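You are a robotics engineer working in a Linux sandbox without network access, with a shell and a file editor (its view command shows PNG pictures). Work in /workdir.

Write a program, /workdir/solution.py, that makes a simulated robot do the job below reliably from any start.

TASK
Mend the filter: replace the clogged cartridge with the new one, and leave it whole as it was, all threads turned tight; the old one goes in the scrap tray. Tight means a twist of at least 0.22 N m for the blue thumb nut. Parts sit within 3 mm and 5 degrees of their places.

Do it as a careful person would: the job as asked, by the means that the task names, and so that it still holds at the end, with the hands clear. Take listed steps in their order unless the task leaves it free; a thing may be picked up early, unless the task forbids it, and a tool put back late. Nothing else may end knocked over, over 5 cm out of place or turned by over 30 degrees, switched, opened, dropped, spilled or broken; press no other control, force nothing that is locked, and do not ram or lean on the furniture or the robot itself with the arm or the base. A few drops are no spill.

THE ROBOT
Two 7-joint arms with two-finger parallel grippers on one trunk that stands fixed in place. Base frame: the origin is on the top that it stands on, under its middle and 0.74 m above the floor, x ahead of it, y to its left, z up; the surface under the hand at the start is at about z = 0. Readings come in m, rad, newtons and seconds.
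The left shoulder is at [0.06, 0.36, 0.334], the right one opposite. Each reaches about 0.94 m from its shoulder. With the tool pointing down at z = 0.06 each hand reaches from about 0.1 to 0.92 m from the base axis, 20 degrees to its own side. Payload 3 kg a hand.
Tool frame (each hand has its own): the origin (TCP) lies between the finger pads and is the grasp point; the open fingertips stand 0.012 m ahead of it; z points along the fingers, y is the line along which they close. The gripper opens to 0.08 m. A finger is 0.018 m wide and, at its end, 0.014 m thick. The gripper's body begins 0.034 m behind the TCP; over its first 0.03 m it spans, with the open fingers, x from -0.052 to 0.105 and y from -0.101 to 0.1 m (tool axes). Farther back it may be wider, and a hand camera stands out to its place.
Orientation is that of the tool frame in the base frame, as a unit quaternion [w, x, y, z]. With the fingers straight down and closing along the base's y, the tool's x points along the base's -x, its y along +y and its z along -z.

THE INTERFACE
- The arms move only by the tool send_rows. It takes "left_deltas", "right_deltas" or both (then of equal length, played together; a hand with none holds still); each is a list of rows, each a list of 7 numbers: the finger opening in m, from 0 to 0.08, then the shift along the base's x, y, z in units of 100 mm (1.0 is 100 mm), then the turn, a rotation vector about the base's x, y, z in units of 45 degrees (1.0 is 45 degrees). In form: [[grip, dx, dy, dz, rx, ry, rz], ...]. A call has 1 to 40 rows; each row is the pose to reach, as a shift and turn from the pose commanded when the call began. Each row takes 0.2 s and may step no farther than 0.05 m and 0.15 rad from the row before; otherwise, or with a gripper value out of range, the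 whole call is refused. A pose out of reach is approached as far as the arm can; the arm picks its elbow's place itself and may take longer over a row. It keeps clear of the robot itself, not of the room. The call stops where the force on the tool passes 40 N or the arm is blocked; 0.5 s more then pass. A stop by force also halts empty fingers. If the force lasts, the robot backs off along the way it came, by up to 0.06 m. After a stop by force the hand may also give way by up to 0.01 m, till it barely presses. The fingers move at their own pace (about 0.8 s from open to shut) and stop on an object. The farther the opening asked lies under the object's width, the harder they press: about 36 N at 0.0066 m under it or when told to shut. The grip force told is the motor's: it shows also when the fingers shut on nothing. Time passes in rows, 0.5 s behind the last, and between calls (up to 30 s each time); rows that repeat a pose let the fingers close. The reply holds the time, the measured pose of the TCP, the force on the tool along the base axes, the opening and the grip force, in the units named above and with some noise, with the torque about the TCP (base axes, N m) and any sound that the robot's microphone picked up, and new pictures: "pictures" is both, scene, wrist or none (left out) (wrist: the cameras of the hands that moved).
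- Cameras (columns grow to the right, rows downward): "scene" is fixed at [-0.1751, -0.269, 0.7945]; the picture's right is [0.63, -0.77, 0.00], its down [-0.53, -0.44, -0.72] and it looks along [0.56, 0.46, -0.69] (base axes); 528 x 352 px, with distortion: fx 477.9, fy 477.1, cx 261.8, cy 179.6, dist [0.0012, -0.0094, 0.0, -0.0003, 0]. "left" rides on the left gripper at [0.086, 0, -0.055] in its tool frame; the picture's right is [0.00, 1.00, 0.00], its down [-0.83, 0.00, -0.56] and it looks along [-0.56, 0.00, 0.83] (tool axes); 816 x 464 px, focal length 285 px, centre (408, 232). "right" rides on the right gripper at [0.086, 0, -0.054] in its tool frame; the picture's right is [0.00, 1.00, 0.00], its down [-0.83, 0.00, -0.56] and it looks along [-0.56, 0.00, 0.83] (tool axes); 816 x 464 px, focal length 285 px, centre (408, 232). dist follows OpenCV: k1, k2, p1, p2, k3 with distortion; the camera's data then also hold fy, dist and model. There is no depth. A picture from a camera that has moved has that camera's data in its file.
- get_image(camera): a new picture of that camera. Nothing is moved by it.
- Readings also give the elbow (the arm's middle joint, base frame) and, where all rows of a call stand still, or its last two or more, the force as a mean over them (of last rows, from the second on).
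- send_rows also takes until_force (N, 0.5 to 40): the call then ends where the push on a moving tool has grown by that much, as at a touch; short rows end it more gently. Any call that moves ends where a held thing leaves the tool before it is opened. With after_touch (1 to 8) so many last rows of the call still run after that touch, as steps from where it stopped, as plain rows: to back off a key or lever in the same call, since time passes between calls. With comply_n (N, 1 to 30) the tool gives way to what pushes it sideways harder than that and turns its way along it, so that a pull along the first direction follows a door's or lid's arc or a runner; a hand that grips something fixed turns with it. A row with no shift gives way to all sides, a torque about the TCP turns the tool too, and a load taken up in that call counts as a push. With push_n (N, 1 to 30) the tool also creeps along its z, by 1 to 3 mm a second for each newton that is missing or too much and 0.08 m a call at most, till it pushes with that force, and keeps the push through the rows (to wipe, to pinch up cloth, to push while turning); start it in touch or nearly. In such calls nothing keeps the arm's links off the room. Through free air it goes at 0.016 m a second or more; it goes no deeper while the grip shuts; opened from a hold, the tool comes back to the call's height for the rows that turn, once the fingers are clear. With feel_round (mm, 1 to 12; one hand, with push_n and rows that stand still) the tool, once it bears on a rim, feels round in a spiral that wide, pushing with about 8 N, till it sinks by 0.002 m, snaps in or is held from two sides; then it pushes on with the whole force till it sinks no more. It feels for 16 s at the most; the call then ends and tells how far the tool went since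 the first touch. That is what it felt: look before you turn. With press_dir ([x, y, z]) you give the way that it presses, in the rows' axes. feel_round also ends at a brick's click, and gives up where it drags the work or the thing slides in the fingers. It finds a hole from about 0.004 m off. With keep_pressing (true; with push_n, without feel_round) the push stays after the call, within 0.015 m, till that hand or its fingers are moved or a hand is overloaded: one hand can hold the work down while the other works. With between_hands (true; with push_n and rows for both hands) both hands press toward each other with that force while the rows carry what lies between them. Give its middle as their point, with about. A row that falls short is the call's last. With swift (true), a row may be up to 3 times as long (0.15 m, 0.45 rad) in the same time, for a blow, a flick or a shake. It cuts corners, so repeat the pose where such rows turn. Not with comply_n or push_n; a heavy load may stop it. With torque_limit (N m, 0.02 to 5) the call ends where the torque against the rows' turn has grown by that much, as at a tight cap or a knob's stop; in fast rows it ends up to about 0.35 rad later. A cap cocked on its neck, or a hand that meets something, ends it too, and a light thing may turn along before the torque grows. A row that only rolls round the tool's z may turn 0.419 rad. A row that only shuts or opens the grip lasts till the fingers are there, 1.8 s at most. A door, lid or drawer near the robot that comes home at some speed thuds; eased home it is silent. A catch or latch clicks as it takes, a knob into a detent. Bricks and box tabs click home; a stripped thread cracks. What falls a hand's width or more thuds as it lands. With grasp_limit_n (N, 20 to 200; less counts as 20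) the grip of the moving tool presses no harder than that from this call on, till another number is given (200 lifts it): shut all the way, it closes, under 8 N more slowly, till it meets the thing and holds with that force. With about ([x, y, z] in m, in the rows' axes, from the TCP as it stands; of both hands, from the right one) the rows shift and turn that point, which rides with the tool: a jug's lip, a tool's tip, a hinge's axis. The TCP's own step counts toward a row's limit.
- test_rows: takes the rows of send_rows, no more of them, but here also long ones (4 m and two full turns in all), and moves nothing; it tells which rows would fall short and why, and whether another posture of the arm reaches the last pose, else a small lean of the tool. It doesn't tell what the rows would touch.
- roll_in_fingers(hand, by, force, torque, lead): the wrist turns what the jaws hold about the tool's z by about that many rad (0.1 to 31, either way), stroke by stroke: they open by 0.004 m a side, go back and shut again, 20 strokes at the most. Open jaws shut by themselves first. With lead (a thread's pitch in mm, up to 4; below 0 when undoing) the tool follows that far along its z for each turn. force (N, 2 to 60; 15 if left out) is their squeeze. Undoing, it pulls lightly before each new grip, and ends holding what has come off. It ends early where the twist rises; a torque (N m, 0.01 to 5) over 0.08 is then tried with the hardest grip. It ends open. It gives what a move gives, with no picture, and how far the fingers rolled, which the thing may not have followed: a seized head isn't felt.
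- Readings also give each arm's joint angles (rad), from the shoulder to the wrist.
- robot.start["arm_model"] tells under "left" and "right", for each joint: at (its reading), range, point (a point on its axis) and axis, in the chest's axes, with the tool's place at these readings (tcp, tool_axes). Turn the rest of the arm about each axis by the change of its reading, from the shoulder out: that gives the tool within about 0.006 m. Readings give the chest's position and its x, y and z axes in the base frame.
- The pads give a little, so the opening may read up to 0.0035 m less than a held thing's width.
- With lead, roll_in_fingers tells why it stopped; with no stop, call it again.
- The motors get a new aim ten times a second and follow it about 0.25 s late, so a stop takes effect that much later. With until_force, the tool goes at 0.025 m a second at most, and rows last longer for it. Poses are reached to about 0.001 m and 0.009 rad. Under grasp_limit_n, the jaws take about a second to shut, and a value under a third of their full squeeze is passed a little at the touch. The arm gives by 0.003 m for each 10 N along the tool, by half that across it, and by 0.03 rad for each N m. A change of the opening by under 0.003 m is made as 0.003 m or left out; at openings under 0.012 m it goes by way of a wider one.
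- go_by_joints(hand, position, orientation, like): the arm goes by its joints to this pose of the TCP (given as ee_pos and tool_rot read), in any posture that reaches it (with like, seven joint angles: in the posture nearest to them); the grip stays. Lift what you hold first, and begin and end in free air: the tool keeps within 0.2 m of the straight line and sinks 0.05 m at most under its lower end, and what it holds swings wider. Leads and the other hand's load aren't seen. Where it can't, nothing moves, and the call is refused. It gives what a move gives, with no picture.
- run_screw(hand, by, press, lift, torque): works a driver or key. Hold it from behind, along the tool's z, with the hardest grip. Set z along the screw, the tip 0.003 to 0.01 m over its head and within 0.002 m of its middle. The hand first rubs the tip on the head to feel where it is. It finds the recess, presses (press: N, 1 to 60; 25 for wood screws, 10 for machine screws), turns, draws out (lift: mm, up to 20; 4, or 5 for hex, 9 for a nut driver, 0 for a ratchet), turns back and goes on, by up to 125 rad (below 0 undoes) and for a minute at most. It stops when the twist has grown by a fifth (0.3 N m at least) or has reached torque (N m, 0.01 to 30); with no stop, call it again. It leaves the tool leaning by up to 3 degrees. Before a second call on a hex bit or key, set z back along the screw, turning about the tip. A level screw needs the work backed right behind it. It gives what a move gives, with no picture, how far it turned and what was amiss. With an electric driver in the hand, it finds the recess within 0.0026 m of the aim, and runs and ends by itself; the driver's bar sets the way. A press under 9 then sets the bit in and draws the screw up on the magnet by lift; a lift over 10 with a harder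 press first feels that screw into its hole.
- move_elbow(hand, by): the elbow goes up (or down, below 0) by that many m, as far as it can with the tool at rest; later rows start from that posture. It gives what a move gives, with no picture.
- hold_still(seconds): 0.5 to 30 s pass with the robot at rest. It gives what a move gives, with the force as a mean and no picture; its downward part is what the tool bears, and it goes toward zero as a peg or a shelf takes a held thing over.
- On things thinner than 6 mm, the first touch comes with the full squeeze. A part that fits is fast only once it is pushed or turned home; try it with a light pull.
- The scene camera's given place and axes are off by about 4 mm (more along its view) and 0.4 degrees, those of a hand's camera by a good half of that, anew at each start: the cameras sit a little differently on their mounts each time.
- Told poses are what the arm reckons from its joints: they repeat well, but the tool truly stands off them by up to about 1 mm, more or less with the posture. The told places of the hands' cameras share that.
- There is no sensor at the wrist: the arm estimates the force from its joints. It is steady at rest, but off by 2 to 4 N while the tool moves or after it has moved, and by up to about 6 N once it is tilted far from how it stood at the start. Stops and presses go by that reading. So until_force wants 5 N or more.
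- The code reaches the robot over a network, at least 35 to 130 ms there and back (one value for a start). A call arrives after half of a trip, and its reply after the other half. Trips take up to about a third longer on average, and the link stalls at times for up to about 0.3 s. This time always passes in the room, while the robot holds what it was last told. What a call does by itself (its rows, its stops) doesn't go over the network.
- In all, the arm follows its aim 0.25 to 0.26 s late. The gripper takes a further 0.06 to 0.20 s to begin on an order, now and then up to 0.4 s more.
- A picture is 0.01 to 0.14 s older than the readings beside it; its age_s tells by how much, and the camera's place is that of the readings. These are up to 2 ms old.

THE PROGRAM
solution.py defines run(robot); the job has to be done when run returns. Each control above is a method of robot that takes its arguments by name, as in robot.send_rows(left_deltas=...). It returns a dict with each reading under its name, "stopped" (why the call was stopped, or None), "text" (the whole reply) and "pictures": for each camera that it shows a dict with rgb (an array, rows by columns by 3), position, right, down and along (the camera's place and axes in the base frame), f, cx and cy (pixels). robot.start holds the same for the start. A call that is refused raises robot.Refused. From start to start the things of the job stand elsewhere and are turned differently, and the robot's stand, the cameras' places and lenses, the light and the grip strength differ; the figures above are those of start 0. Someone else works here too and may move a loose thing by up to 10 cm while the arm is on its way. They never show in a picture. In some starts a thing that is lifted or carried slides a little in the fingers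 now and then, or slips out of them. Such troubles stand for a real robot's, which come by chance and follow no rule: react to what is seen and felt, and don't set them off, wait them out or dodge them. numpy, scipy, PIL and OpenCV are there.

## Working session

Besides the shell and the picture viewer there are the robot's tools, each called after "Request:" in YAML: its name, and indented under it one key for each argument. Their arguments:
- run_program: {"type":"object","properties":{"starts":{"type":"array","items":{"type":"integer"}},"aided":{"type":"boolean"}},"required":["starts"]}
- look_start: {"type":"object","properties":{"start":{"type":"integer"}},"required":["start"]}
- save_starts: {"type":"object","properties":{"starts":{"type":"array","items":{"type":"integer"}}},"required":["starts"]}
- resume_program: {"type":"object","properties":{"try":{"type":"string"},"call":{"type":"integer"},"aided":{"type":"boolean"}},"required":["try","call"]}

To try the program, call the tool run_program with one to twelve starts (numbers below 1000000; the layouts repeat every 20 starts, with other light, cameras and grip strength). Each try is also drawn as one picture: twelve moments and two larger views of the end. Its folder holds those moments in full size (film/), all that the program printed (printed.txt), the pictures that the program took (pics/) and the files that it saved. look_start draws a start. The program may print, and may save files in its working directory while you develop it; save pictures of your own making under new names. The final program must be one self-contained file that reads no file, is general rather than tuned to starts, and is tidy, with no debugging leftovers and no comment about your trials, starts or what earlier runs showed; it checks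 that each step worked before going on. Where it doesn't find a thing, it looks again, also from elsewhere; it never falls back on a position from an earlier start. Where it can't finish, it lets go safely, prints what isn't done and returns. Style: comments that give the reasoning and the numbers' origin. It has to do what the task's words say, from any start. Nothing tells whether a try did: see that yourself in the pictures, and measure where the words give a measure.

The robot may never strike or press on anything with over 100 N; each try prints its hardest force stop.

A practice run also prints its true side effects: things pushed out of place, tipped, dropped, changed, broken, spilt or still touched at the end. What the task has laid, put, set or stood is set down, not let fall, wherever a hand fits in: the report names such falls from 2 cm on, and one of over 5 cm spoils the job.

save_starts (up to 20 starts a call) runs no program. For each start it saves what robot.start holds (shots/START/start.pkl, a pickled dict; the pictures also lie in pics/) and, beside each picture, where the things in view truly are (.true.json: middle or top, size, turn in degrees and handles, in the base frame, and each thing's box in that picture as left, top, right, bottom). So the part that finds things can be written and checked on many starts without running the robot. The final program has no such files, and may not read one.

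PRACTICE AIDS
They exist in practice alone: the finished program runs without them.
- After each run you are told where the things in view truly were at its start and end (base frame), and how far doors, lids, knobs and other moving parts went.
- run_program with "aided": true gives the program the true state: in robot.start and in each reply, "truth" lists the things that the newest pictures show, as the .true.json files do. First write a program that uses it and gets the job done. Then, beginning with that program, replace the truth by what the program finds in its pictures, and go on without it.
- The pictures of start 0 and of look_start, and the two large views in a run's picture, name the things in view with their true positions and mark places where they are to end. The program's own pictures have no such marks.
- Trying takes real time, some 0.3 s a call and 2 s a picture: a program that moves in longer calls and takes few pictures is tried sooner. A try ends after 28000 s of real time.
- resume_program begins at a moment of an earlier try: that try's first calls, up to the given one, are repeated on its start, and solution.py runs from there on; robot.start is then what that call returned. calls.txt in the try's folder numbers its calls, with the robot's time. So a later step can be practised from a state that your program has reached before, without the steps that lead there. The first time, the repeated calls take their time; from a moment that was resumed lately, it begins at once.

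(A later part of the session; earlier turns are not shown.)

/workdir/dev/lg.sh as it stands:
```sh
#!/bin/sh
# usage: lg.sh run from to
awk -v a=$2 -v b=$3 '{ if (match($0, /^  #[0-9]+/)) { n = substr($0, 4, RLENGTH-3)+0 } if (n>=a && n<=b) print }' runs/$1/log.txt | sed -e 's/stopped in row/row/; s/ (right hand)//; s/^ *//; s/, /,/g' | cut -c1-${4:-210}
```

View /workdir/start0/pics/000_scene.png

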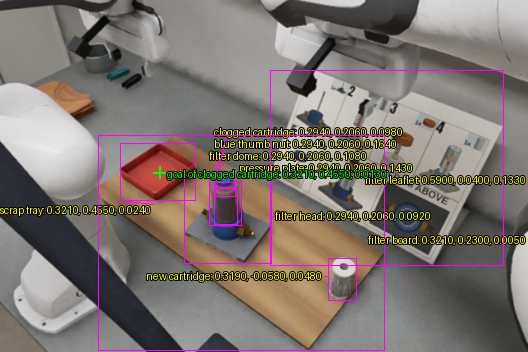

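```bash
cd /workdir && sh dev/lg.sh 014_start2 1 400 170 | cut -c1-170 | awk 'NR<=260'
```

```text
#1 t=1/1 l go<rise<make_room p=[398.2,99.1,319.3] F=[-1.1,-1.4,-1.1] Tz=0.17 w=0.08 q4=2.48 q7=0.65
#2 t=3/2 r go<rise<make_room p=[360.7,-196.0,320.3] F=[0.6,2.6,0.4] Tz=0.15 w=0.08 q4=2.70 q7=0.43
#3 t=5/4 l go<make_room p=[439.8,360.0,319.7] F=[0.7,-1.1,-4.8] Tz=-0.07 w=0.08 q4=2.60 q7=0.16
#4 t=8/6 l go<make_room p=[359.9,680.4,319.8] F=[2.4,-1.7,-2.1] Tz=-0.06 w=0.08 q4=2.42 q7=-0.48
#5 t=10/8 r go<survey p=[299.3,90.4,330.0] F=[2.1,-0.8,1.8] Tz=0.21 w=0.08 q4=2.20 q7=1.02
#6 shot 1 survey
best survey q=0.61 x=[366.6,-3.8,51.6] [] d=[-3.4,6.2,16.6]
best find_flat<find_head<survey q=0.50 x=[333.8,-76.4,-212.5] [] d=[1.8,-2.4,49.3]
#7 t=18/34 r go<travel<look_at<calibrate p=[334.0,-76.8,300.2] F=[2.7,-1.3,-0.2] Tz=0.13 w=0.08 q4=2.60 q7=1.32
#8 shot 2 look_at<calibrate<survey
#9 t=22/37 r go<travel<look_at<calibrate p=[333.9,-76.0,300.1] F=[1.5,0.9,-1.4] Tz=0.03 w=0.08 q4=2.60 q7=-0.23
#10 t=25/39 r go<travel<look_at<calibrate p=[333.7,-76.0,300.1] F=[1.9,0.9,0.8] Tz=-0.04 w=0.08 q4=2.60 q7=-1.56
#11 shot 3 look_at<calibrate<survey
#12 t=26/42 r go<travel<look_at<calibrate p=[333.4,-76.3,205.0] F=[2.1,1.5,-1.6] Tz=0.18 w=0.08 q4=2.72 q7=-1.57
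#13 shot 4 look_at<calibrate<survey
#14 t=30/45 r go<travel<look_at<calibrate p=[333.6,-76.1,205.5] F=[1.1,1.9,0.6] Tz=0.2 w=0.08 q4=2.72 q7=-0.08
#15 shot 5 look_at<calibrate<survey
#16 t=33/48 r go<travel<look_at<calibrate p=[334.1,-76.5,205.1] F=[0.8,-1.6,0.0] Tz=-0.04 w=0.08 q4=2.71 q7=1.41
#17 shot 6 look_at<calibrate<survey
fit calibrate<survey q=0.55 x=[334.3,-77.0,-216.0] [-0.001,-0.0,-0.002,-0.006,0.002,0.001] d=[0.6,-0.6,-3.5]
fit <genexpr><calibrate<survey q=0.60 x=[334.3,-77.0,-216.0] [] d=[0.0,0.0,-0.0]
fit <genexpr><calibrate<survey q=0.55 x=[334.3,-77.0,-216.0] [] d=[0.0,0.0,0.0]
fit <genexpr><calibrate<survey q=0.49 x=[334.3,-77.0,-216.0] [] d=[-0.0,-0.0,-0.0]
fit <genexpr><calibrate<survey q=0.53 x=[334.3,-77.0,-216.0] [] d=[0.0,-0.0,-0.0]
fit <genexpr><calibrate<survey q=0.58 x=[334.3,-77.0,-216.0] [] d=[-0.0,0.0,-0.0]
fit survey q=0.74 x=[368.0,-5.2,51.1] [] d=[1.4,-1.5,-0.5]
best find_flat<find_tray<survey q=0.80 x=[356.3,217.1,56.3] [] d=[3.3,-2.9,56.3]
#18 t=36/52 r go<travel<look_at<lookouts p=[372.6,-105.6,320.8] F=[3.3,0.1,0.5] Tz=-0.03 w=0.08 q4=2.54 q7=0.74
#19 shot 7 look_at<lookouts<search<find_missing
#20 t=40/58 r go<travel<look_at<confirm p=[358.2,-244.2,210.6] F=[3.2,1.1,1.3] Tz=0.1 w=0.08 q4=2.93 q7=0.80
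#21 shot 8 look_at<confirm<search<find_missing
#22 t=44/62 r go<travel<look_at<confirm p=[358.3,-244.2,209.8] F=[-0.1,-2.0,0.4] Tz=0.1 w=0.08 q4=2.92 q7=-0.71
#23 shot 9 look_at<confirm<search<find_missing
fit confirm<search<find_missing q=0.74 x=[355.0,-245.5,48.3] [-0.008,-0.003,1.0] d=[-0.1,-0.1,0.1]
fit confirm<search<find_missing q=0.74 x=[355.0,-245.5,48.3] [0.008,0.003,-1.0] d=[-0.1,-0.1,0.1]
#24 t=48/65 r go<travel<look_at<reach_nut p=[334.2,-76.8,214.8] F=[0.2,-1.6,1.0] Tz=0.0 w=0.08 q4=2.71 q7=1.47
#25 shot 10 look_at<reach_nut<unscrew<take_off
fit find_flat<find_head<reach_nut q=0.59 x=[334.1,-77.1,-216.8] [] d=[-0.2,-0.1,-0.8]
best on_rod<reach_nut<unscrew q=0.76 x=[334.1,-77.1,164.1] [0.0,0.0,1.0] d=[-0.0,0.0,0.1]
#26 t=49/67 r roll<reach_nut<unscrew<take_off p=[334.1,-76.7,215.9] F=[0.5,-1.5,0.1] Tz=0.0 w=0.08 q4=2.71 q7=1.79
#27 t=50/67 r go<reach_nut<unscrew<take_off p=[334.3,-77.1,215.4] F=[0.2,-1.4,0.3] Tz=0.1 w=0.08 q4=2.71 q7=1.78
#28 t=51/68 r jaws<reach_nut<unscrew<take_off p=[334.2,-76.9,215.3] F=[0.2,-1.4,0.3] Tz=0.1 w=0.05 q4=2.71 q7=1.78
#29 t=53/70 r go<lower<reach_nut<unscrew p=[334.0,-77.1,170.5] F=[0.8,0.1,0.5] Tz=0.16 w=0.05 q4=2.74 q7=1.81
#30 t=54/71 r go<settle<reach_nut<unscrew p=[334.3,-77.2,169.4] F=[1.5,-0.1,0.6] Tz=0.2 w=0.05 q4=2.74 q7=1.80
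#31 t=55/71 r go<settle<reach_nut<unscrew p=[334.2,-77.3,171.0] F=[1.7,0.4,-0.2] Tz=0.15 w=0.05 q4=2.73 q7=1.80
#32 shot 11 reach_nut<unscrew<take_off
fit track<reach_nut<unscrew q=0.65 x=[334.3,-77.3,164.2] [0.0,-0.0,1.0] d=[0.1,-0.2,0.1]
#33 t=56/76 r jaws<unscrew<take_off p=[334.4,-77.2,170.9] F=[0.2,-0.2,2.6] Tz=0.13 w=0.0351 q4=2.73 q7=1.80
#34 t=60/88 r roll<unscrew<take_off p=[332.8,-77.8,171.8] F=[-5.1,-1.9,1.9] Tz=0.09 w=0.0351 q4=2.74 q7=-3.31
#35 t=61/92 r jaws<unscrew<take_off p=[332.8,-77.8,171.8] F=[1.3,0.9,-0.2] Tz=0.05 w=0.0462 q4=2.74 q7=-3.32
#36 t=64/95 r roll<unscrew<take_off p=[334.2,-77.0,172.2] F=[1.9,0.1,-0.8] Tz=-0.06 w=0.0462 q4=2.73 q7=1.81
#37 t=66/99 r jaws<unscrew<take_off p=[333.8,-77.0,172.2] F=[2.1,0.2,-0.2] Tz=0.02 w=0.0347 q4=2.73 q7=1.80
#38 t=69/113 r roll<unscrew<take_off p=[333.2,-77.1,173.2] F=[-2.8,1.0,1.0] Tz=0.12 w=0.0347 q4=2.74 q7=-3.33 || nut=[0.333,-0.076,0.166] tilt 0 yaw 138.0
#39 t=70/116 r jaws<unscrew<take_off p=[333.1,-77.1,173.1] F=[1.9,0.9,-0.4] Tz=0.15 w=0.0456 q4=2.74 q7=-3.33
#40 t=73/118 r roll<unscrew<take_off p=[334.2,-77.1,172.5] F=[0.2,0.7,0.7] Tz=0.12 w=0.0456 q4=2.74 q7=1.78
#41 t=75/123 r jaws<unscrew<take_off p=[334.0,-77.4,172.4] F=[0.8,0.3,0.8] Tz=0.16 w=0.0328 q4=2.74 q7=1.78
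#42 t=78/136 r roll<unscrew<take_off p=[332.9,-77.4,173.5] F=[-0.6,2.1,-0.8] Tz=0.11 w=0.0328 q4=2.74 q7=-3.34
#43 t=80/140 r jaws<unscrew<take_off p=[332.9,-77.4,173.5] F=[3.3,2.1,-1.7] Tz=0.1 w=0.0458 q4=2.74 q7=-3.34
#44 t=83/142 r roll<unscrew<take_off p=[333.7,-77.5,173.1] F=[1.2,-0.8,-1.2] Tz=0.08 w=0.0458 q4=2.73 q7=1.77
#45 t=84/146 r jaws<unscrew<take_off p=[333.9,-77.3,173.1] F=[2.0,-0.3,-1.0] Tz=0.08 w=0.0349 q4=2.73 q7=1.77
#46 t=88/159 r roll<unscrew<take_off p=[333.0,-77.0,174.2] F=[0.8,-1.6,1.6] Tz=0.21 w=0.0347 q4=2.74 q7=-3.35 || nut=[0.333,-0.077,0.168] tilt 0 yaw 22.0
#47 t=88/161 r jaws<unscrew<take_off p=[333.9,-76.7,174.2] F=[2.6,0.6,1.1] Tz=0.11 w=0.0458 q4=2.73 q7=-3.35
#48 t=92/164 r roll<unscrew<take_off p=[334.0,-77.0,174.8] F=[-0.6,-1.0,0.7] Tz=0.2 w=0.0458 q4=2.73 q7=1.76
#49 t=93/169 r jaws<unscrew<take_off p=[333.9,-76.9,174.8] F=[-0.3,-1.1,0.7] Tz=0.14 w=0.0351 q4=2.73 q7=1.75
#50 t=96/181 r roll<unscrew<take_off p=[333.4,-77.0,175.7] F=[-1.0,-2.6,0.9] Tz=0.0 w=0.0351 q4=2.73 q7=-3.34
#51 t=97/183 r jaws<unscrew<take_off p=[333.9,-76.2,175.7] F=[1.7,-1.0,0.0] Tz=0.04 w=0.046 q4=2.73 q7=-3.34
#52 t=101/186 r roll<unscrew<take_off p=[334.0,-76.7,175.6] F=[1.1,0.5,0.1] Tz=0.03 w=0.046 q4=2.73 q7=1.77
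#53 t=102/189 r jaws<unscrew<take_off p=[333.6,-76.7,175.5] F=[1.6,0.6,0.1] Tz=0.03 w=0.0328 q4=2.73 q7=1.77
#54 t=105/203 r roll<unscrew<take_off p=[333.5,-76.8,176.5] F=[0.6,0.5,-1.9] Tz=0.0 w=0.0328 q4=2.73 q7=-3.34 || nut=[0.333,-0.077,0.17] tilt 0 yaw -99.0
#55 t=106/205 r jaws<unscrew<take_off p=[333.5,-76.8,176.4] F=[0.5,0.2,-2.0] Tz=-0.03 w=0.0458 q4=2.73 q7=-3.34
#56 t=109/207 r roll<unscrew<take_off p=[334.0,-76.9,177.0] F=[2.0,0.1,-0.9] Tz=0.1 w=0.0458 q4=2.73 q7=1.75
#57 t=110/211 r jaws<unscrew<take_off p=[334.0,-76.9,177.0] F=[1.8,-0.1,-0.8] Tz=0.09 w=0.0349 q4=2.73 q7=1.75
#58 t=114/222 r roll<unscrew<take_off p=[333.2,-77.0,178.0] F=[3.1,-2.2,0.0] Tz=-0.04 w=0.0349 q4=2.74 q7=-3.34
#59 t=115/225 r go<rise<unscrew<take_off p=[333.2,-77.0,178.1] F=[4.4,-1.5,-6.1] Tz=0.03 w=0.0349 q4=2.74 q7=-3.34
#60 t=115/227 r go<rise<unscrew<take_off p=[333.2,-77.0,178.0] F=[3.0,-3.0,-0.2] Tz=0.02 w=0.0349 q4=2.74 q7=-3.34
#61 t=116/229 r jaws<unscrew<take_off p=[333.2,-76.9,178.1] F=[3.5,-2.6,-0.3] Tz=-0.01 w=0.0458 q4=2.74 q7=-3.34
#62 t=120/232 r roll<unscrew<take_off p=[334.1,-76.8,177.3] F=[1.6,0.3,-1.3] Tz=0.09 w=0.0458 q4=2.73 q7=1.76
#63 t=121/235 r jaws<unscrew<take_off p=[333.8,-76.8,177.2] F=[0.2,-0.2,-1.0] Tz=0.15 w=0.0349 q4=2.73 q7=1.76
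#64 t=124/246 r roll<unscrew<take_off p=[333.8,-76.8,178.4] F=[1.2,-0.8,0.3] Tz=-0.04 w=0.0349 q4=2.74 q7=-3.34 || nut=[0.334,-0.077,0.172] tilt 0 yaw 142.0
#65 t=125/248 r go<rise<unscrew<take_off p=[333.4,-76.8,181.7] F=[1.4,-0.9,-0.7] Tz=-0.02 w=0.0349 q4=2.73 q7=-3.33 || nut=[0.334,-0.077,0.176] tilt 0 yaw 142.0
#66 t=126/250 r go<rise<lift<unscrew p=[333.3,-77.1,191.3] F=[0.5,-0.5,-2.1] Tz=-0.03 w=0.0349 q4=2.73 q7=-3.33 || nut=[0.333,-0.077,0.185] tilt 0 yaw 142.0
#67 t=127/251 r go<rise<lift<unscrew p=[333.5,-76.6,204.2] F=[0.7,0.6,-1.0] Tz=-0.05 w=0.0349 q4=2.72 q7=-3.33 || nut=[0.334,-0.077,0.198] tilt 0 yaw 142.0
#68 t=131/257 r go<travel<set_down<take_off p=[298.4,13.6,203.5] F=[2.5,-1.6,1.0] Tz=0.21 w=0.0349 q4=2.56 q7=-1.44 || nut=[0.299,0.013,0.197] tilt 0 yaw 42.0
#69 t=134/262 r go<travel<set_down<take_off p=[266.7,97.7,204.0] F=[3.0,-0.2,0.7] Tz=0.01 w=0.0349 q4=2.37 q7=0.37 || nut=[0.266,0.097,0.198] tilt 1 yaw -52.0
#70 shot 12 check_hold<set_down<take_off
best check_hold<set_down<take_off q=0.41 x=[-0.4,-0.4,6.4] [-0.003,-0.0,-1.0] d=[-0.4,-0.4,-0.5]
#71 t=142/274 r go<lower<set_down<take_off p=[266.4,97.9,33.8] F=[0.4,1.2,1.1] Tz=0.18 w=0.0349 q4=2.35 q7=0.52 || nut=[0.266,0.097,0.028] tilt 0 yaw -52.0
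#72 t=144/278 r set_down<take_off p=[266.4,98.0,23.0] F=[0.5,0.2,1.3] Tz=0.21 w=0.0349 q4=2.34 q7=0.53 row 8: the force on the tool changed by as much as was asked || nut
#73 t=145/280 r jaws<let_go<set_down<take_off p=[266.4,98.0,22.9] F=[0.7,0.2,0.9] Tz=0.21 w=0.058 q4=2.34 q7=0.53
#74 t=147/281 r go<rise<let_go<set_down p=[266.6,98.2,52.9] F=[1.3,0.2,-1.9] Tz=-0.02 w=0.058 q4=2.37 q7=0.51
#75 t=149/283 r go<rise<travel<look_at p=[266.2,97.4,201.8] F=[1.4,-0.1,-1.4] Tz=-0.16 w=0.058 q4=2.37 q7=0.37
#76 t=151/284 r go<travel<look_at<look_over p=[266.5,98.2,210.4] F=[1.5,-0.1,-0.1] Tz=0.01 w=0.0798 q4=2.37 q7=1.16
#77 shot 13 look_at<look_over<set_down<take_off
fit track<look_over<set_down q=0.77 x=[266.6,96.4,16.9] [-0.0,0.0,1.0] d=[-0.1,-1.6,-0.1]
#78 t=153/287 r go<travel<look_at<pick p=[334.0,-77.3,209.7] F=[0.6,-0.1,-1.9] Tz=0.07 w=0.0798 q4=2.72 q7=0.77
#79 shot 14 look_at<pick<take_off
fit track<pick<take_off q=0.50 x=[334.4,-78.1,108.0] [-0.0,0.0,1.0] d=[0.3,-1.0,0.5]
#80 t=154/288 r go<travel<pick<take_off p=[334.1,-78.1,201.5] F=[1.9,0.0,0.4] Tz=0.18 w=0.0798 q4=2.72 q7=0.77
#81 t=155/289 r jaws<pick<take_off p=[334.1,-78.1,201.6] F=[1.9,0.1,0.4] Tz=0.17 w=0.0798 q4=2.72 q7=0.77
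#82 t=156/290 r go<lower<pick<take_off p=[334.1,-78.1,185.8] F=[1.7,-0.3,1.2] Tz=0.15 w=0.0798 q4=2.73 q7=0.77
#83 shot 15 pick<take_off
fit track<pick<take_off q=0.48 x=[334.5,-78.1,108.3] [-0.0,0.0,1.0] d=[0.1,0.0,0.8]
#84 t=159/294 r go<lower<pick<take_off p=[334.2,-77.7,145.9] F=[1.5,-0.7,0.2] Tz=0.23 w=0.0798 q4=2.75 q7=0.78
#85 shot 16 pick<take_off
fit track<pick<take_off q=0.44 x=[334.2,-78.0,108.3] [-0.0,0.0,1.0] d=[-0.1,0.1,0.8]
#86 t=160/299 r jaws<pick<take_off p=[334.2,-77.3,145.9] F=[1.6,-0.7,-0.2] Tz=0.11 w=0.0567 q4=2.75 q7=0.78 || dome=[0.334,-0.078,0.108] tilt 0 yaw -102.0
#87 t=162/303 r go<rise<lift<pick p=[334.5,-77.5,155.4] F=[-0.3,-1.7,-2.8] Tz=-0.06 w=0.0567 q4=2.75 q7=0.78 || dome=[0.334,-0.078,0.117] tilt 0 yaw -102.0
#88 t=163/306 r go<rise<lift<pick p=[333.6,-78.4,276.6] F=[1.0,-0.3,-2.5] Tz=0.0 w=0.0567 q4=2.64 q7=0.77 || dome=[0.333,-0.078,0.238] tilt 0 yaw -102.0
#89 t=165/311 r go<travel<set_down<take_off p=[351.4,78.6,275.7] F=[-0.1,-1.4,-0.8] Tz=-0.01 w=0.0567 q4=2.22 q7=0.98 || dome=[0.351,0.079,0.237] tilt 0 yaw -102.0
#90 shot 17 check_hold<set_down<take_off
best check_hold<set_down<take_off q=0.43 x=[0.1,-0.9,37.5] [-0.001,-0.0,-1.0] d=[0.2,-0.9,-0.9]
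#91 t=173/328 r go<lower<set_down<take_off p=[350.9,78.4,105.0] F=[2.1,-0.5,1.9] Tz=0.34 w=0.0567 q4=2.31 q7=1.07 || dome=[0.35,0.078,0.067] tilt 0 yaw -102.0
#92 t=175/333 r set_down<take_off p=[351.7,78.0,96.1] F=[2.0,-0.9,2.8] Tz=0.09 w=0.0567 q4=2.31 q7=1.07 row 8: the force on the tool changed by as much as was asked || do
#93 t=176/335 r jaws<let_go<set_down<take_off p=[351.7,78.0,96.1] F=[2.1,-0.7,2.4] Tz=0.09 w=0.0796 q4=2.31 q7=1.07
#94 t=178/336 r go<rise<let_go<set_down p=[351.5,77.6,125.3] F=[2.1,0.1,-0.9] Tz=-0.3 w=0.0796 q4=2.31 q7=1.05
#95 t=179/337 r go<rise<travel<look_at p=[350.9,77.9,200.8] F=[1.3,2.2,-2.0] Tz=-0.03 w=0.0796 q4=2.29 q7=1.01
#96 t=180/338 r go<travel<look_at<look_over p=[351.2,77.7,209.8] F=[2.0,1.6,-2.0] Tz=-0.03 w=0.0796 q4=2.29 q7=1.00
#97 shot 18 look_at<look_over<set_down<take_off
fit track<look_over<set_down q=0.51 x=[352.1,76.8,57.7] [-0.0,-0.0,1.0] d=[0.3,-0.9,0.2]
#98 t=182/340 r go<travel<look_at<pick p=[333.7,-77.2,209.4] F=[1.7,1.1,0.3] Tz=0.05 w=0.0796 q4=2.72 q7=0.76
#99 shot 19 look_at<pick<take_off
fit track<pick<take_off q=0.65 x=[333.9,-77.9,143.8] [-0.0,0.0,1.0] d=[-0.3,-0.8,0.8]
#100 t=183/342 r go<travel<pick<take_off p=[333.9,-78.2,200.7] F=[1.9,0.6,0.1] Tz=0.35 w=0.0796 q4=2.72 q7=0.76
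#101 t=184/343 r jaws<pick<take_off p=[333.9,-78.2,200.7] F=[1.9,0.6,0.0] Tz=0.34 w=0.0596 q4=2.72 q7=0.76
#102 t=185/344 r go<lower<pick<take_off p=[334.0,-77.9,190.6] F=[3.0,-0.7,0.0] Tz=0.16 w=0.0596 q4=2.73 q7=0.76
#103 shot 20 pick<take_off
fit track<pick<take_off q=0.71 x=[333.9,-78.0,143.5] [-0.0,0.0,1.0] d=[-0.0,-0.2,0.5]
#104 t=188/347 r go<lower<pick<take_off p=[334.0,-77.8,150.7] F=[1.3,0.1,2.1] Tz=0.34 w=0.0596 q4=2.75 q7=0.77
#105 shot 21 pick<take_off
fit track<pick<take_off q=0.68 x=[334.1,-78.1,143.3] [-0.0,0.0,1.0] d=[0.2,-0.2,0.3]
#106 t=189/351 r jaws<pick<take_off p=[334.1,-77.4,150.7] F=[3.8,2.0,1.8] Tz=0.3 w=0.0357 q4=2.75 q7=0.78
#107 t=190/354 r go<rise<lift<pick p=[333.8,-77.3,159.9] F=[4.8,2.6,-2.4] Tz=0.04 w=0.0357 q4=2.75 q7=0.77 || plate=[0.333,-0.077,0.153] tilt 0 yaw -105.0
#108 t=192/357 r go<rise<lift<pick p=[333.4,-78.1,202.3] F=[1.2,-1.4,-1.9] Tz=-0.05 w=0.0357 q4=2.72 q7=0.75 || plate=[0.332,-0.078,0.195] tilt 0 yaw -105.0
#109 t=195/362 r go<travel<set_down<take_off p=[391.7,-100.6,202.5] F=[-0.8,0.1,0.4] Tz=0.05 w=0.0357 q4=2.63 q7=-0.95 || plate=[0.392,-0.101,0.195] tilt 0 yaw -12.0
#110 t=199/367 r go<travel<set_down<take_off p=[445.5,-121.8,202.4] F=[0.2,0.0,0.5] Tz=0.12 w=0.0357 q4=2.53 q7=-2.57 || plate=[0.446,-0.122,0.195] tilt 0 yaw 75.0
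#111 shot 22 check_hold<set_down<take_off
best check_hold<set_down<take_off q=0.60 x=[2.2,0.6,6.4] [-0.008,-0.0,-1.0] d=[1.9,0.6,-1.3]
#112 t=206/379 r go<lower<set_down<take_off p=[445.8,-121.8,31.3] F=[0.3,-0.6,1.5] Tz=0.11 w=0.0357 q4=2.51 q7=-2.80 || plate=[0.446,-0.122,0.024] tilt 0 yaw 75.0
#113 t=208/382 r set_down<take_off p=[445.9,-121.3,22.4] F=[0.2,-0.8,2.3] Tz=0.31 w=0.0357 q4=2.50 q7=-2.81 row 7: the force on the tool changed by as much as was asked |
#114 t=209/384 r jaws<let_go<set_down<take_off p=[445.9,-121.3,22.4] F=[0.3,-0.7,1.8] Tz=0.32 w=0.0596 q4=2.50 q7=-2.81
#115 t=210/385 r go<rise<let_go<set_down p=[445.2,-121.7,51.7] F=[0.0,0.9,-0.1] Tz=-0.09 w=0.0596 q4=2.52 q7=-2.76
#116 t=213/387 r go<rise<travel<look_at p=[445.4,-121.5,201.3] F=[0.7,0.5,-0.4] Tz=-0.04 w=0.0596 q4=2.53 q7=-2.57
#117 t=216/389 r go<travel<look_at<look_over p=[446.6,-122.0,205.3] F=[1.3,1.4,0.5] Tz=-0.05 w=0.0798 q4=2.53 q7=-0.95
#118 t=219/391 r go<travel<look_at<look_over p=[448.0,-121.8,209.6] F=[0.1,-0.9,1.7] Tz=0.19 w=0.0798 q4=2.52 q7=0.56
#119 shot 23 look_at<look_over<set_down<take_off
fit track<look_over<set_down q=0.90 x=[447.2,-122.4,15.3] [-0.0,0.0,1.0] d=[-0.9,-0.5,0.3]
#120 t=222/394 r go<travel<look_at<scrap p=[355.9,217.5,260.3] F=[2.0,0.4,-1.2] Tz=0.0 w=0.0798 q4=1.76 q7=1.12
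#121 shot 24 look_at<scrap<take_off
fit find_flat<find_tray<scrap q=0.62 x=[355.1,215.9,53.4] [] d=[-1.2,-1.3,-2.9]
#122 t=225/397 r go<travel<look_at<pick p=[334.0,-77.6,209.6] F=[0.7,-0.2,-0.4] Tz=-0.05 w=0.0798 q4=2.72 q7=0.81
#123 shot 25 look_at<pick<scrap<take_off
fit track<pick<scrap q=0.60 x=[334.1,-78.4,97.7] [-0.0,-0.0,1.0] d=[-0.0,-1.3,-0.3]
#124 t=226/398 r go<travel<pick<scrap p=[334.0,-78.6,201.0] F=[1.1,-0.2,0.2] Tz=0.22 w=0.0798 q4=2.73 q7=0.81
#125 t=227/399 r jaws<pick<scrap<take_off p=[334.0,-78.6,201.0] F=[1.1,-0.2,0.2] Tz=0.22 w=0.0628 q4=2.73 q7=0.81
#126 t=229/400 r go<lower<pick<scrap p=[334.4,-78.2,180.8] F=[2.4,-0.9,0.3] Tz=0.23 w=0.0628 q4=2.74 q7=0.81
#127 shot 26 pick<scrap<take_off
fit track<pick<scrap q=0.61 x=[334.0,-78.4,98.4] [-0.0,-0.0,1.0] d=[-0.1,-0.0,0.4]
#128 t=231/402 r go<lower<pick<scrap p=[334.3,-78.4,141.6] F=[1.0,0.0,-0.3] Tz=0.15 w=0.0628 q4=2.75 q7=0.81
#129 shot 27 pick<scrap<take_off
fit track<pick<scrap q=0.59 x=[334.6,-78.3,97.8] [-0.0,-0.0,1.0] d=[0.5,0.1,-0.2]
#130 t=233/406 r jaws<pick<scrap<take_off p=[334.2,-78.4,141.7] F=[1.0,0.0,-0.1] Tz=0.15 w=0.0391 q4=2.75 q7=0.81 || old=[0.333,-0.078,0.098] tilt 1 yaw -103.0
#131 t=234/409 r go<rise<lift<pick p=[334.1,-78.5,151.8] F=[0.8,-1.3,-1.2] Tz=-0.22 w=0.0391 q4=2.75 q7=0.81 || old=[0.333,-0.078,0.108] tilt 1 yaw -103.0
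#132 t=236/412 r go<rise<lift<pick p=[334.1,-78.6,272.3] F=[2.3,0.7,-0.5] Tz=-0.23 w=0.0391 q4=2.65 q7=0.82 || old=[0.333,-0.078,0.229] tilt 1 yaw -103.0
#133 t=239/417 r go<travel<set_down<scrap p=[355.2,215.7,271.3] F=[2.0,-0.7,-1.8] Tz=-0.04 w=0.0391 q4=1.75 q7=1.12 || old=[0.354,0.216,0.228] tilt 1 yaw -103.0
#134 shot 28 check_hold<set_down<scrap<take_off
best check_hold<set_down<scrap q=0.54 x=[-1.6,-0.7,43.9] [0.011,-0.002,-0.998] d=[-1.9,-0.7,0.2]
#135 t=246/429 r go<lower<set_down<scrap p=[355.5,215.8,106.3] F=[2.4,0.2,2.2] Tz=0.23 w=0.0391 q4=1.83 q7=1.14 || old=[0.355,0.216,0.063] tilt 1 yaw -103.0
#136 t=248/434 r set_down<scrap<take_off p=[355.7,216.3,95.6] F=[3.0,0.0,2.6] Tz=0.26 w=0.0391 q4=1.83 q7=1.14 row 8: the force on the tool changed by as much as was aske
#137 t=249/436 r jaws<let_go<set_down<scrap p=[355.4,215.8,95.6] F=[3.2,0.0,1.2] Tz=0.16 w=0.063 q4=1.83 q7=1.14
#138 t=251/437 r go<rise<let_go<set_down p=[355.2,215.5,126.0] F=[2.2,-1.5,-1.2] Tz=-0.1 w=0.063 q4=1.84 q7=1.14
#139 t=252/438 r go<rise<travel<look_at p=[355.1,215.5,200.9] F=[1.3,-0.5,-1.0] Tz=-0.1 w=0.063 q4=1.81 q7=1.13
#140 t=253/438 r go<travel<look_at<look_over p=[357.1,215.6,210.3] F=[1.1,-0.7,0.0] Tz=-0.09 w=0.08 q4=1.81 q7=1.12
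#141 shot 29 look_at<look_over<set_down<scrap
fit track<look_over<set_down q=0.73 x=[355.1,214.6,51.9] [-0.0,0.0,1.0] d=[-2.3,-1.0,-0.1]
#142 t=257/442 r go<travel<look_at<pick p=[358.1,-244.5,209.9] F=[0.8,0.5,1.3] Tz=-0.01 w=0.08 q4=2.93 q7=0.50
#143 shot 30 look_at<pick<put_on
fit track<pick<put_on q=0.79 x=[355.0,-246.4,48.4] [-0.0,-0.0,1.0] d=[-0.0,-0.9,0.1]
#144 t=258/444 r go<travel<pick<put_on p=[355.1,-246.9,202.5] F=[1.3,0.7,1.7] Tz=0.21 w=0.08 q4=2.87 q7=0.43
#145 t=259/444 r jaws<pick<put_on p=[355.0,-246.9,202.5] F=[1.3,0.8,1.7] Tz=0.21 w=0.063 q4=2.87 q7=0.43
#146 t=263/447 r go<lower<pick<put_on p=[354.9,-246.5,131.7] F=[0.9,0.0,1.5] Tz=0.07 w=0.063 q4=2.91 q7=0.37
#147 shot 31 pick<put_on
fit track<pick<put_on q=0.74 x=[354.5,-246.4,48.9] [-0.0,-0.0,1.0] d=[-0.5,-0.0,0.6]
#148 t=265/450 r go<lower<pick<put_on p=[355.0,-246.5,91.6] F=[2.2,0.5,1.6] Tz=0.2 w=0.063 q4=2.91 q7=0.28
#149 shot 32 pick<put_on
fit track<pick<put_on q=0.64 x=[354.3,-246.4,48.8] [-0.0,-0.0,1.0] d=[-0.7,-0.0,0.5]
#150 t=266/452 r jaws<pick<put_on p=[355.0,-246.5,91.6] F=[2.2,0.4,1.8] Tz=0.2 w=0.0399 q4=2.91 q7=0.28 || new=[0.354,-0.246,0.048] tilt 0 yaw -144.0
#151 t=267/454 r go<rise<lift<pick p=[354.8,-247.1,101.7] F=[2.1,-0.1,-1.9] Tz=-0.08 w=0.0399 q4=2.91 q7=0.31 || new=[0.354,-0.247,0.058] tilt 1 yaw -144.0
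#152 t=270/458 r go<rise<lift<pick p=[354.5,-246.6,271.0] F=[2.2,-0.3,-0.3] Tz=0.09 w=0.0399 q4=2.78 q7=0.45 || new=[0.354,-0.246,0.228] tilt 1 yaw -144.0
#153 t=271/460 r go<travel<thread_on<put_on p=[334.0,-76.3,270.8] F=[0.7,0.1,0.4] Tz=0.12 w=0.0399 q4=2.58 q7=0.71 || new=[0.334,-0.076,0.227] tilt 1 yaw -144.0
#154 shot 33 check_hold<thread_on<put_on
best check_hold<thread_on<put_on q=0.61 x=[-5.6,-0.9,42.6] [0.135,-0.002,-0.989] d=[0.0,-0.9,-0.3]
fit thread_on<put_on q=0.83 x=[334.5,-77.8,-211.7] [] d=[0.4,-0.7,5.1]
#155 t=272/463 r go<thread_on<put_on p=[334.9,-77.5,264.4] F=[0.8,-0.2,0.1] Tz=0.04 w=0.0399 q4=2.58 q7=0.70 || new=[0.334,-0.077,0.221] tilt 0 yaw -144.0
#156 t=277/468 r go<lower<thread_on<put_on p=[334.8,-77.4,169.3] F=[0.4,-2.0,2.5] Tz=0.17 w=0.0399 q4=2.67 q7=0.65 || new=[0.334,-0.077,0.126] tilt 0 yaw -144.0
#157 t=282/474 r sink<peck<thread_on<put_on p=[335.0,-76.9,141.6] F=[-0.3,0.1,2.0] Tz=0.29 w=0.0399 q4=2.68 q7=0.63 row 22: the force on the tool changed by as much as wa
#158 t=283/476 r jaws<let_go<put_on p=[335.0,-77.0,141.5] F=[-0.2,0.0,1.4] Tz=0.3 w=0.0628 q4=2.68 q7=0.63
#159 t=284/476 r go<rise<let_go<put_on p=[334.5,-77.7,171.6] F=[1.3,-0.6,-0.4] Tz=-0.12 w=0.0628 q4=2.67 q7=0.65
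#160 t=285/477 r go<rise<travel<look_at p=[334.9,-77.2,202.5] F=[1.9,0.0,-2.5] Tz=0.02 w=0.0628 q4=2.65 q7=0.67
#161 t=286/478 r go<travel<look_at<finish p=[334.2,-77.9,215.3] F=[1.1,0.9,-1.3] Tz=0.05 w=0.0798 q4=2.71 q7=0.80
#162 shot 34 look_at<finish
fit find_flat<find_head<finish q=0.69 x=[334.5,-78.1,-212.7] [] d=[-0.0,-0.3,-1.0]
best on_rod<finish q=0.75 x=[334.3,-78.1,98.9] [-0.0,-0.0,1.0] d=[-0.2,-0.0,0.9]
#163 t=290/481 r go<travel<look_at<pick p=[392.5,-101.1,212.3] F=[-0.9,0.1,-0.5] Tz=0.17 w=0.0798 q4=2.62 q7=-0.93
#164 t=293/483 r go<travel<look_at<pick p=[447.6,-122.7,210.0] F=[0.5,2.2,2.3] Tz=0.16 w=0.0798 q4=2.52 q7=-2.56
#165 shot 35 look_at<pick<put_on
fit track<pick<put_on q=0.77 x=[447.2,-122.6,14.8] [-0.0,-0.0,1.0] d=[0.0,-0.2,-0.5]
#166 t=294/484 r go<travel<pick<put_on p=[447.4,-122.5,201.0] F=[2.3,2.0,2.2] Tz=0.14 w=0.0798 q4=2.53 q7=-2.56
#167 t=295/485 r jaws<pick<put_on p=[447.4,-122.5,201.0] F=[2.3,1.9,2.2] Tz=0.14 w=0.0598 q4=2.53 q7=-2.56
#168 t=301/489 r go<lower<pick<put_on p=[447.4,-122.8,62.7] F=[0.6,-0.1,1.0] Tz=0.21 w=0.0598 q4=2.52 q7=-2.83
#169 shot 36 pick<put_on
fit track<pick<put_on q=0.75 x=[448.1,-122.7,15.6] [-0.0,-0.0,1.0] d=[0.9,-0.1,0.3]
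#170 t=304/491 r go<lower<pick<put_on p=[447.5,-122.7,22.9] F=[1.1,-1.4,1.5] Tz=0.13 w=0.0598 q4=2.49 q7=-2.91
#171 shot 37 pick<put_on
fit track<pick<put_on q=0.58 x=[448.4,-122.3,15.7] [-0.0,-0.0,1.0] d=[1.2,0.3,0.4]
#172 t=305/494 r jaws<pick<put_on p=[447.3,-122.7,22.8] F=[1.1,-1.4,1.7] Tz=0.13 w=0.0355 q4=2.49 q7=-2.91 || plate=[0.446,-0.123,0.015] tilt 0 yaw 74.0
#173 t=306/495 r go<rise<lift<pick p=[446.7,-122.5,32.5] F=[2.6,-1.0,-1.7] Tz=-0.17 w=0.0355 q4=2.50 q7=-2.89 || plate=[0.445,-0.123,0.025] tilt 0 yaw 74.0
#174 t=308/498 r go<rise<lift<pick p=[446.5,-122.9,202.8] F=[1.5,0.3,-2.3] Tz=-0.11 w=0.0355 q4=2.53 q7=-2.55 || plate=[0.446,-0.123,0.195] tilt 0 yaw 74.0
#175 t=312/502 r go<travel<thread_on<put_on p=[389.1,-99.5,202.6] F=[3.5,-0.6,-0.8] Tz=0.01 w=0.0355 q4=2.64 q7=-0.80 || plate=[0.389,-0.099,0.195] tilt 0 yaw -19.0
#176 t=315/506 r go<travel<thread_on<put_on p=[333.6,-78.3,202.5] F=[2.3,-0.8,0.7] Tz=0.02 w=0.0355 q4=2.72 q7=0.79 || plate=[0.335,-0.078,0.195] tilt 0 yaw -105.0
#177 shot 38 check_hold<thread_on<put_on
best check_hold<thread_on<put_on q=0.61 x=[-1.8,-0.8,7.7] [0.009,-0.0,-1.0] d=[-1.7,-0.8,0.2]
fit thread_on<put_on q=0.69 x=[334.7,-77.9,-211.7] [] d=[0.2,0.2,1.0]
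#178 t=316/508 r go<thread_on<put_on p=[333.0,-76.9,195.8] F=[1.3,-1.0,0.7] Tz=0.26 w=0.0355 q4=2.73 q7=0.78 || plate=[0.334,-0.077,0.188] tilt 0 yaw -105.0
#179 t=317/509 r go<lower<thread_on<put_on p=[333.1,-76.9,191.3] F=[1.4,-0.7,0.7] Tz=0.11 w=0.0355 q4=2.73 q7=0.78 || plate=[0.334,-0.077,0.184] tilt 0 yaw -105.0
#180 t=318/510 r go<settle<thread_on<put_on p=[333.1,-77.0,192.3] F=[1.7,-0.6,-0.3] Tz=0.07 w=0.0355 q4=2.72 q7=0.78
#181 t=325/520 r sink<feel<thread_on<put_on p=[333.2,-76.9,150.8] F=[0.5,-0.4,0.7] Tz=0.22 w=0.0355 q4=2.74 q7=0.78 row 31: the force on the tool changed by as much as wa
#182 t=326/522 r jaws<let_go<put_on p=[333.2,-76.9,150.7] F=[0.4,-0.4,0.6] Tz=0.22 w=0.0605 q4=2.74 q7=0.78
#183 t=327/523 r go<rise<let_go<put_on p=[332.4,-77.4,181.2] F=[1.2,-0.6,-0.3] Tz=0.01 w=0.0605 q4=2.73 q7=0.78
#184 t=328/523 r go<rise<travel<look_at p=[332.2,-77.6,200.8] F=[2.7,0.5,0.8] Tz=0.01 w=0.0605 q4=2.72 q7=0.78
#185 t=329/524 r go<travel<look_at<finish p=[334.7,-78.0,215.0] F=[2.1,0.1,0.0] Tz=-0.06 w=0.08 q4=2.70 q7=0.80
#186 shot 39 look_at<finish
fit find_flat<find_head<finish q=0.62 x=[334.5,-77.7,-213.2] [] d=[-0.2,0.2,-1.4]
best on_rod<finish q=0.65 x=[334.3,-78.1,143.3] [-0.0,-0.0,1.0] d=[-0.1,-0.4,0.3]
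#187 t=331/526 r go<travel<look_at<pick p=[351.9,76.8,209.7] F=[1.3,-0.2,0.5] Tz=0.02 w=0.08 q4=2.28 q7=1.00
#188 shot 40 look_at<pick<put_on
fit track<pick<put_on q=0.52 x=[352.2,76.5,57.8] [-0.0,-0.0,1.0] d=[0.1,-0.2,0.1]
#189 t=332/528 r go<travel<pick<put_on p=[351.9,76.0,201.4] F=[2.1,1.5,1.6] Tz=0.26 w=0.08 q4=2.29 q7=1.01
#190 t=333/528 r jaws<pick<put_on p=[351.8,76.0,201.3] F=[2.1,1.5,1.6] Tz=0.26 w=0.08 q4=2.29 q7=1.01
#191 t=336/531 r go<lower<pick<put_on p=[352.0,76.9,135.7] F=[1.1,0.0,1.0] Tz=0.0 w=0.08 q4=2.31 q7=1.03
#192 shot 41 pick<put_on
fit track<pick<put_on q=0.48 x=[351.9,76.6,58.4] [-0.0,-0.0,1.0] d=[-0.3,0.1,0.7]
#193 t=338/533 r go<lower<pick<put_on p=[352.3,76.4,96.3] F=[1.7,-0.2,0.1] Tz=0.28 w=0.08 q4=2.30 q7=1.05
#194 shot 42 pick<put_on
fit track<pick<put_on q=0.45 x=[351.6,76.9,58.5] [-0.0,-0.0,1.0] d=[-0.6,0.3,0.7]
#195 t=340/537 r jaws<pick<put_on p=[352.2,76.3,96.3] F=[1.6,-0.3,0.3] Tz=0.27 w=0.0567 q4=2.31 q7=1.05 || dome=[0.351,0.076,0.058] tilt 0 yaw -102.0
#196 t=341/539 r go<rise<lift<pick p=[351.8,76.2,106.9] F=[2.2,-0.3,-2.1] Tz=-0.14 w=0.0567 q4=2.31 q7=1.04 || dome=[0.351,0.076,0.068] tilt 0 yaw -102.0
#197 t=344/543 r go<rise<lift<pick p=[351.6,75.9,276.1] F=[0.1,0.5,-1.2] Tz=0.06 w=0.0567 q4=2.22 q7=0.99 || dome=[0.351,0.076,0.237] tilt 0 yaw -102.0
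#198 t=346/546 r go<travel<thread_on<put_on p=[334.0,-78.1,275.5] F=[1.4,0.8,-0.7] Tz=-0.13 w=0.0567 q4=2.64 q7=0.80 || dome=[0.333,-0.078,0.237] tilt 0 yaw -101.0
#199 shot 43 check_hold<thread_on<put_on
best check_hold<thread_on<put_on q=0.32 x=[0.7,-0.6,37.9] [0.001,0.0,-1.0] d=[0.6,-0.6,-0.6]
fit thread_on<put_on q=0.62 x=[334.4,-77.8,-213.8] [] d=[-0.0,-0.1,-0.6]
#200 t=347/548 r go<thread_on<put_on p=[334.4,-77.7,268.7] F=[1.2,0.9,-0.1] Tz=0.18 w=0.0567 q4=2.64 q7=0.80 || dome=[0.333,-0.078,0.23] tilt 0 yaw -101.0
#201 t=351/555 r go<lower<thread_on<put_on p=[334.4,-77.6,173.7] F=[0.6,0.1,0.2] Tz=0.32 w=0.0567 q4=2.73 q7=0.79 || dome=[0.333,-0.078,0.135] tilt 0 yaw -101.0
#202 t=352/557 r go<settle<thread_on<put_on p=[335.2,-78.3,173.4] F=[0.6,1.2,0.0] Tz=0.25 w=0.0567 q4=2.74 q7=0.78
#203 t=353/558 r go<settle<thread_on<put_on p=[334.5,-77.6,174.4] F=[0.8,0.9,-0.6] Tz=0.13 w=0.0567 q4=2.74 q7=0.78
#204 t=358/567 r sink<peck<thread_on<put_on p=[335.0,-77.1,146.4] F=[1.2,0.2,0.0] Tz=0.09 w=0.0567 q4=2.75 q7=0.78 row 22: the force on the tool changed by as much as was
#205 t=359/569 r jaws<let_go<put_on p=[335.0,-77.2,146.3] F=[1.4,0.6,-0.8] Tz=0.09 w=0.0796 q4=2.75 q7=0.77
#206 t=360/570 r go<rise<let_go<put_on p=[334.7,-77.1,176.8] F=[1.3,1.0,-3.0] Tz=0.04 w=0.0796 q4=2.73 q7=0.76
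#207 t=361/570 r go<rise<travel<look_at p=[334.5,-77.5,200.7] F=[2.2,0.3,-1.5] Tz=0.05 w=0.0796 q4=2.72 q7=0.76
#208 t=362/571 r go<travel<look_at<finish p=[334.6,-77.5,215.0] F=[0.7,0.4,-0.6] Tz=0.05 w=0.0796 q4=2.71 q7=0.78
```

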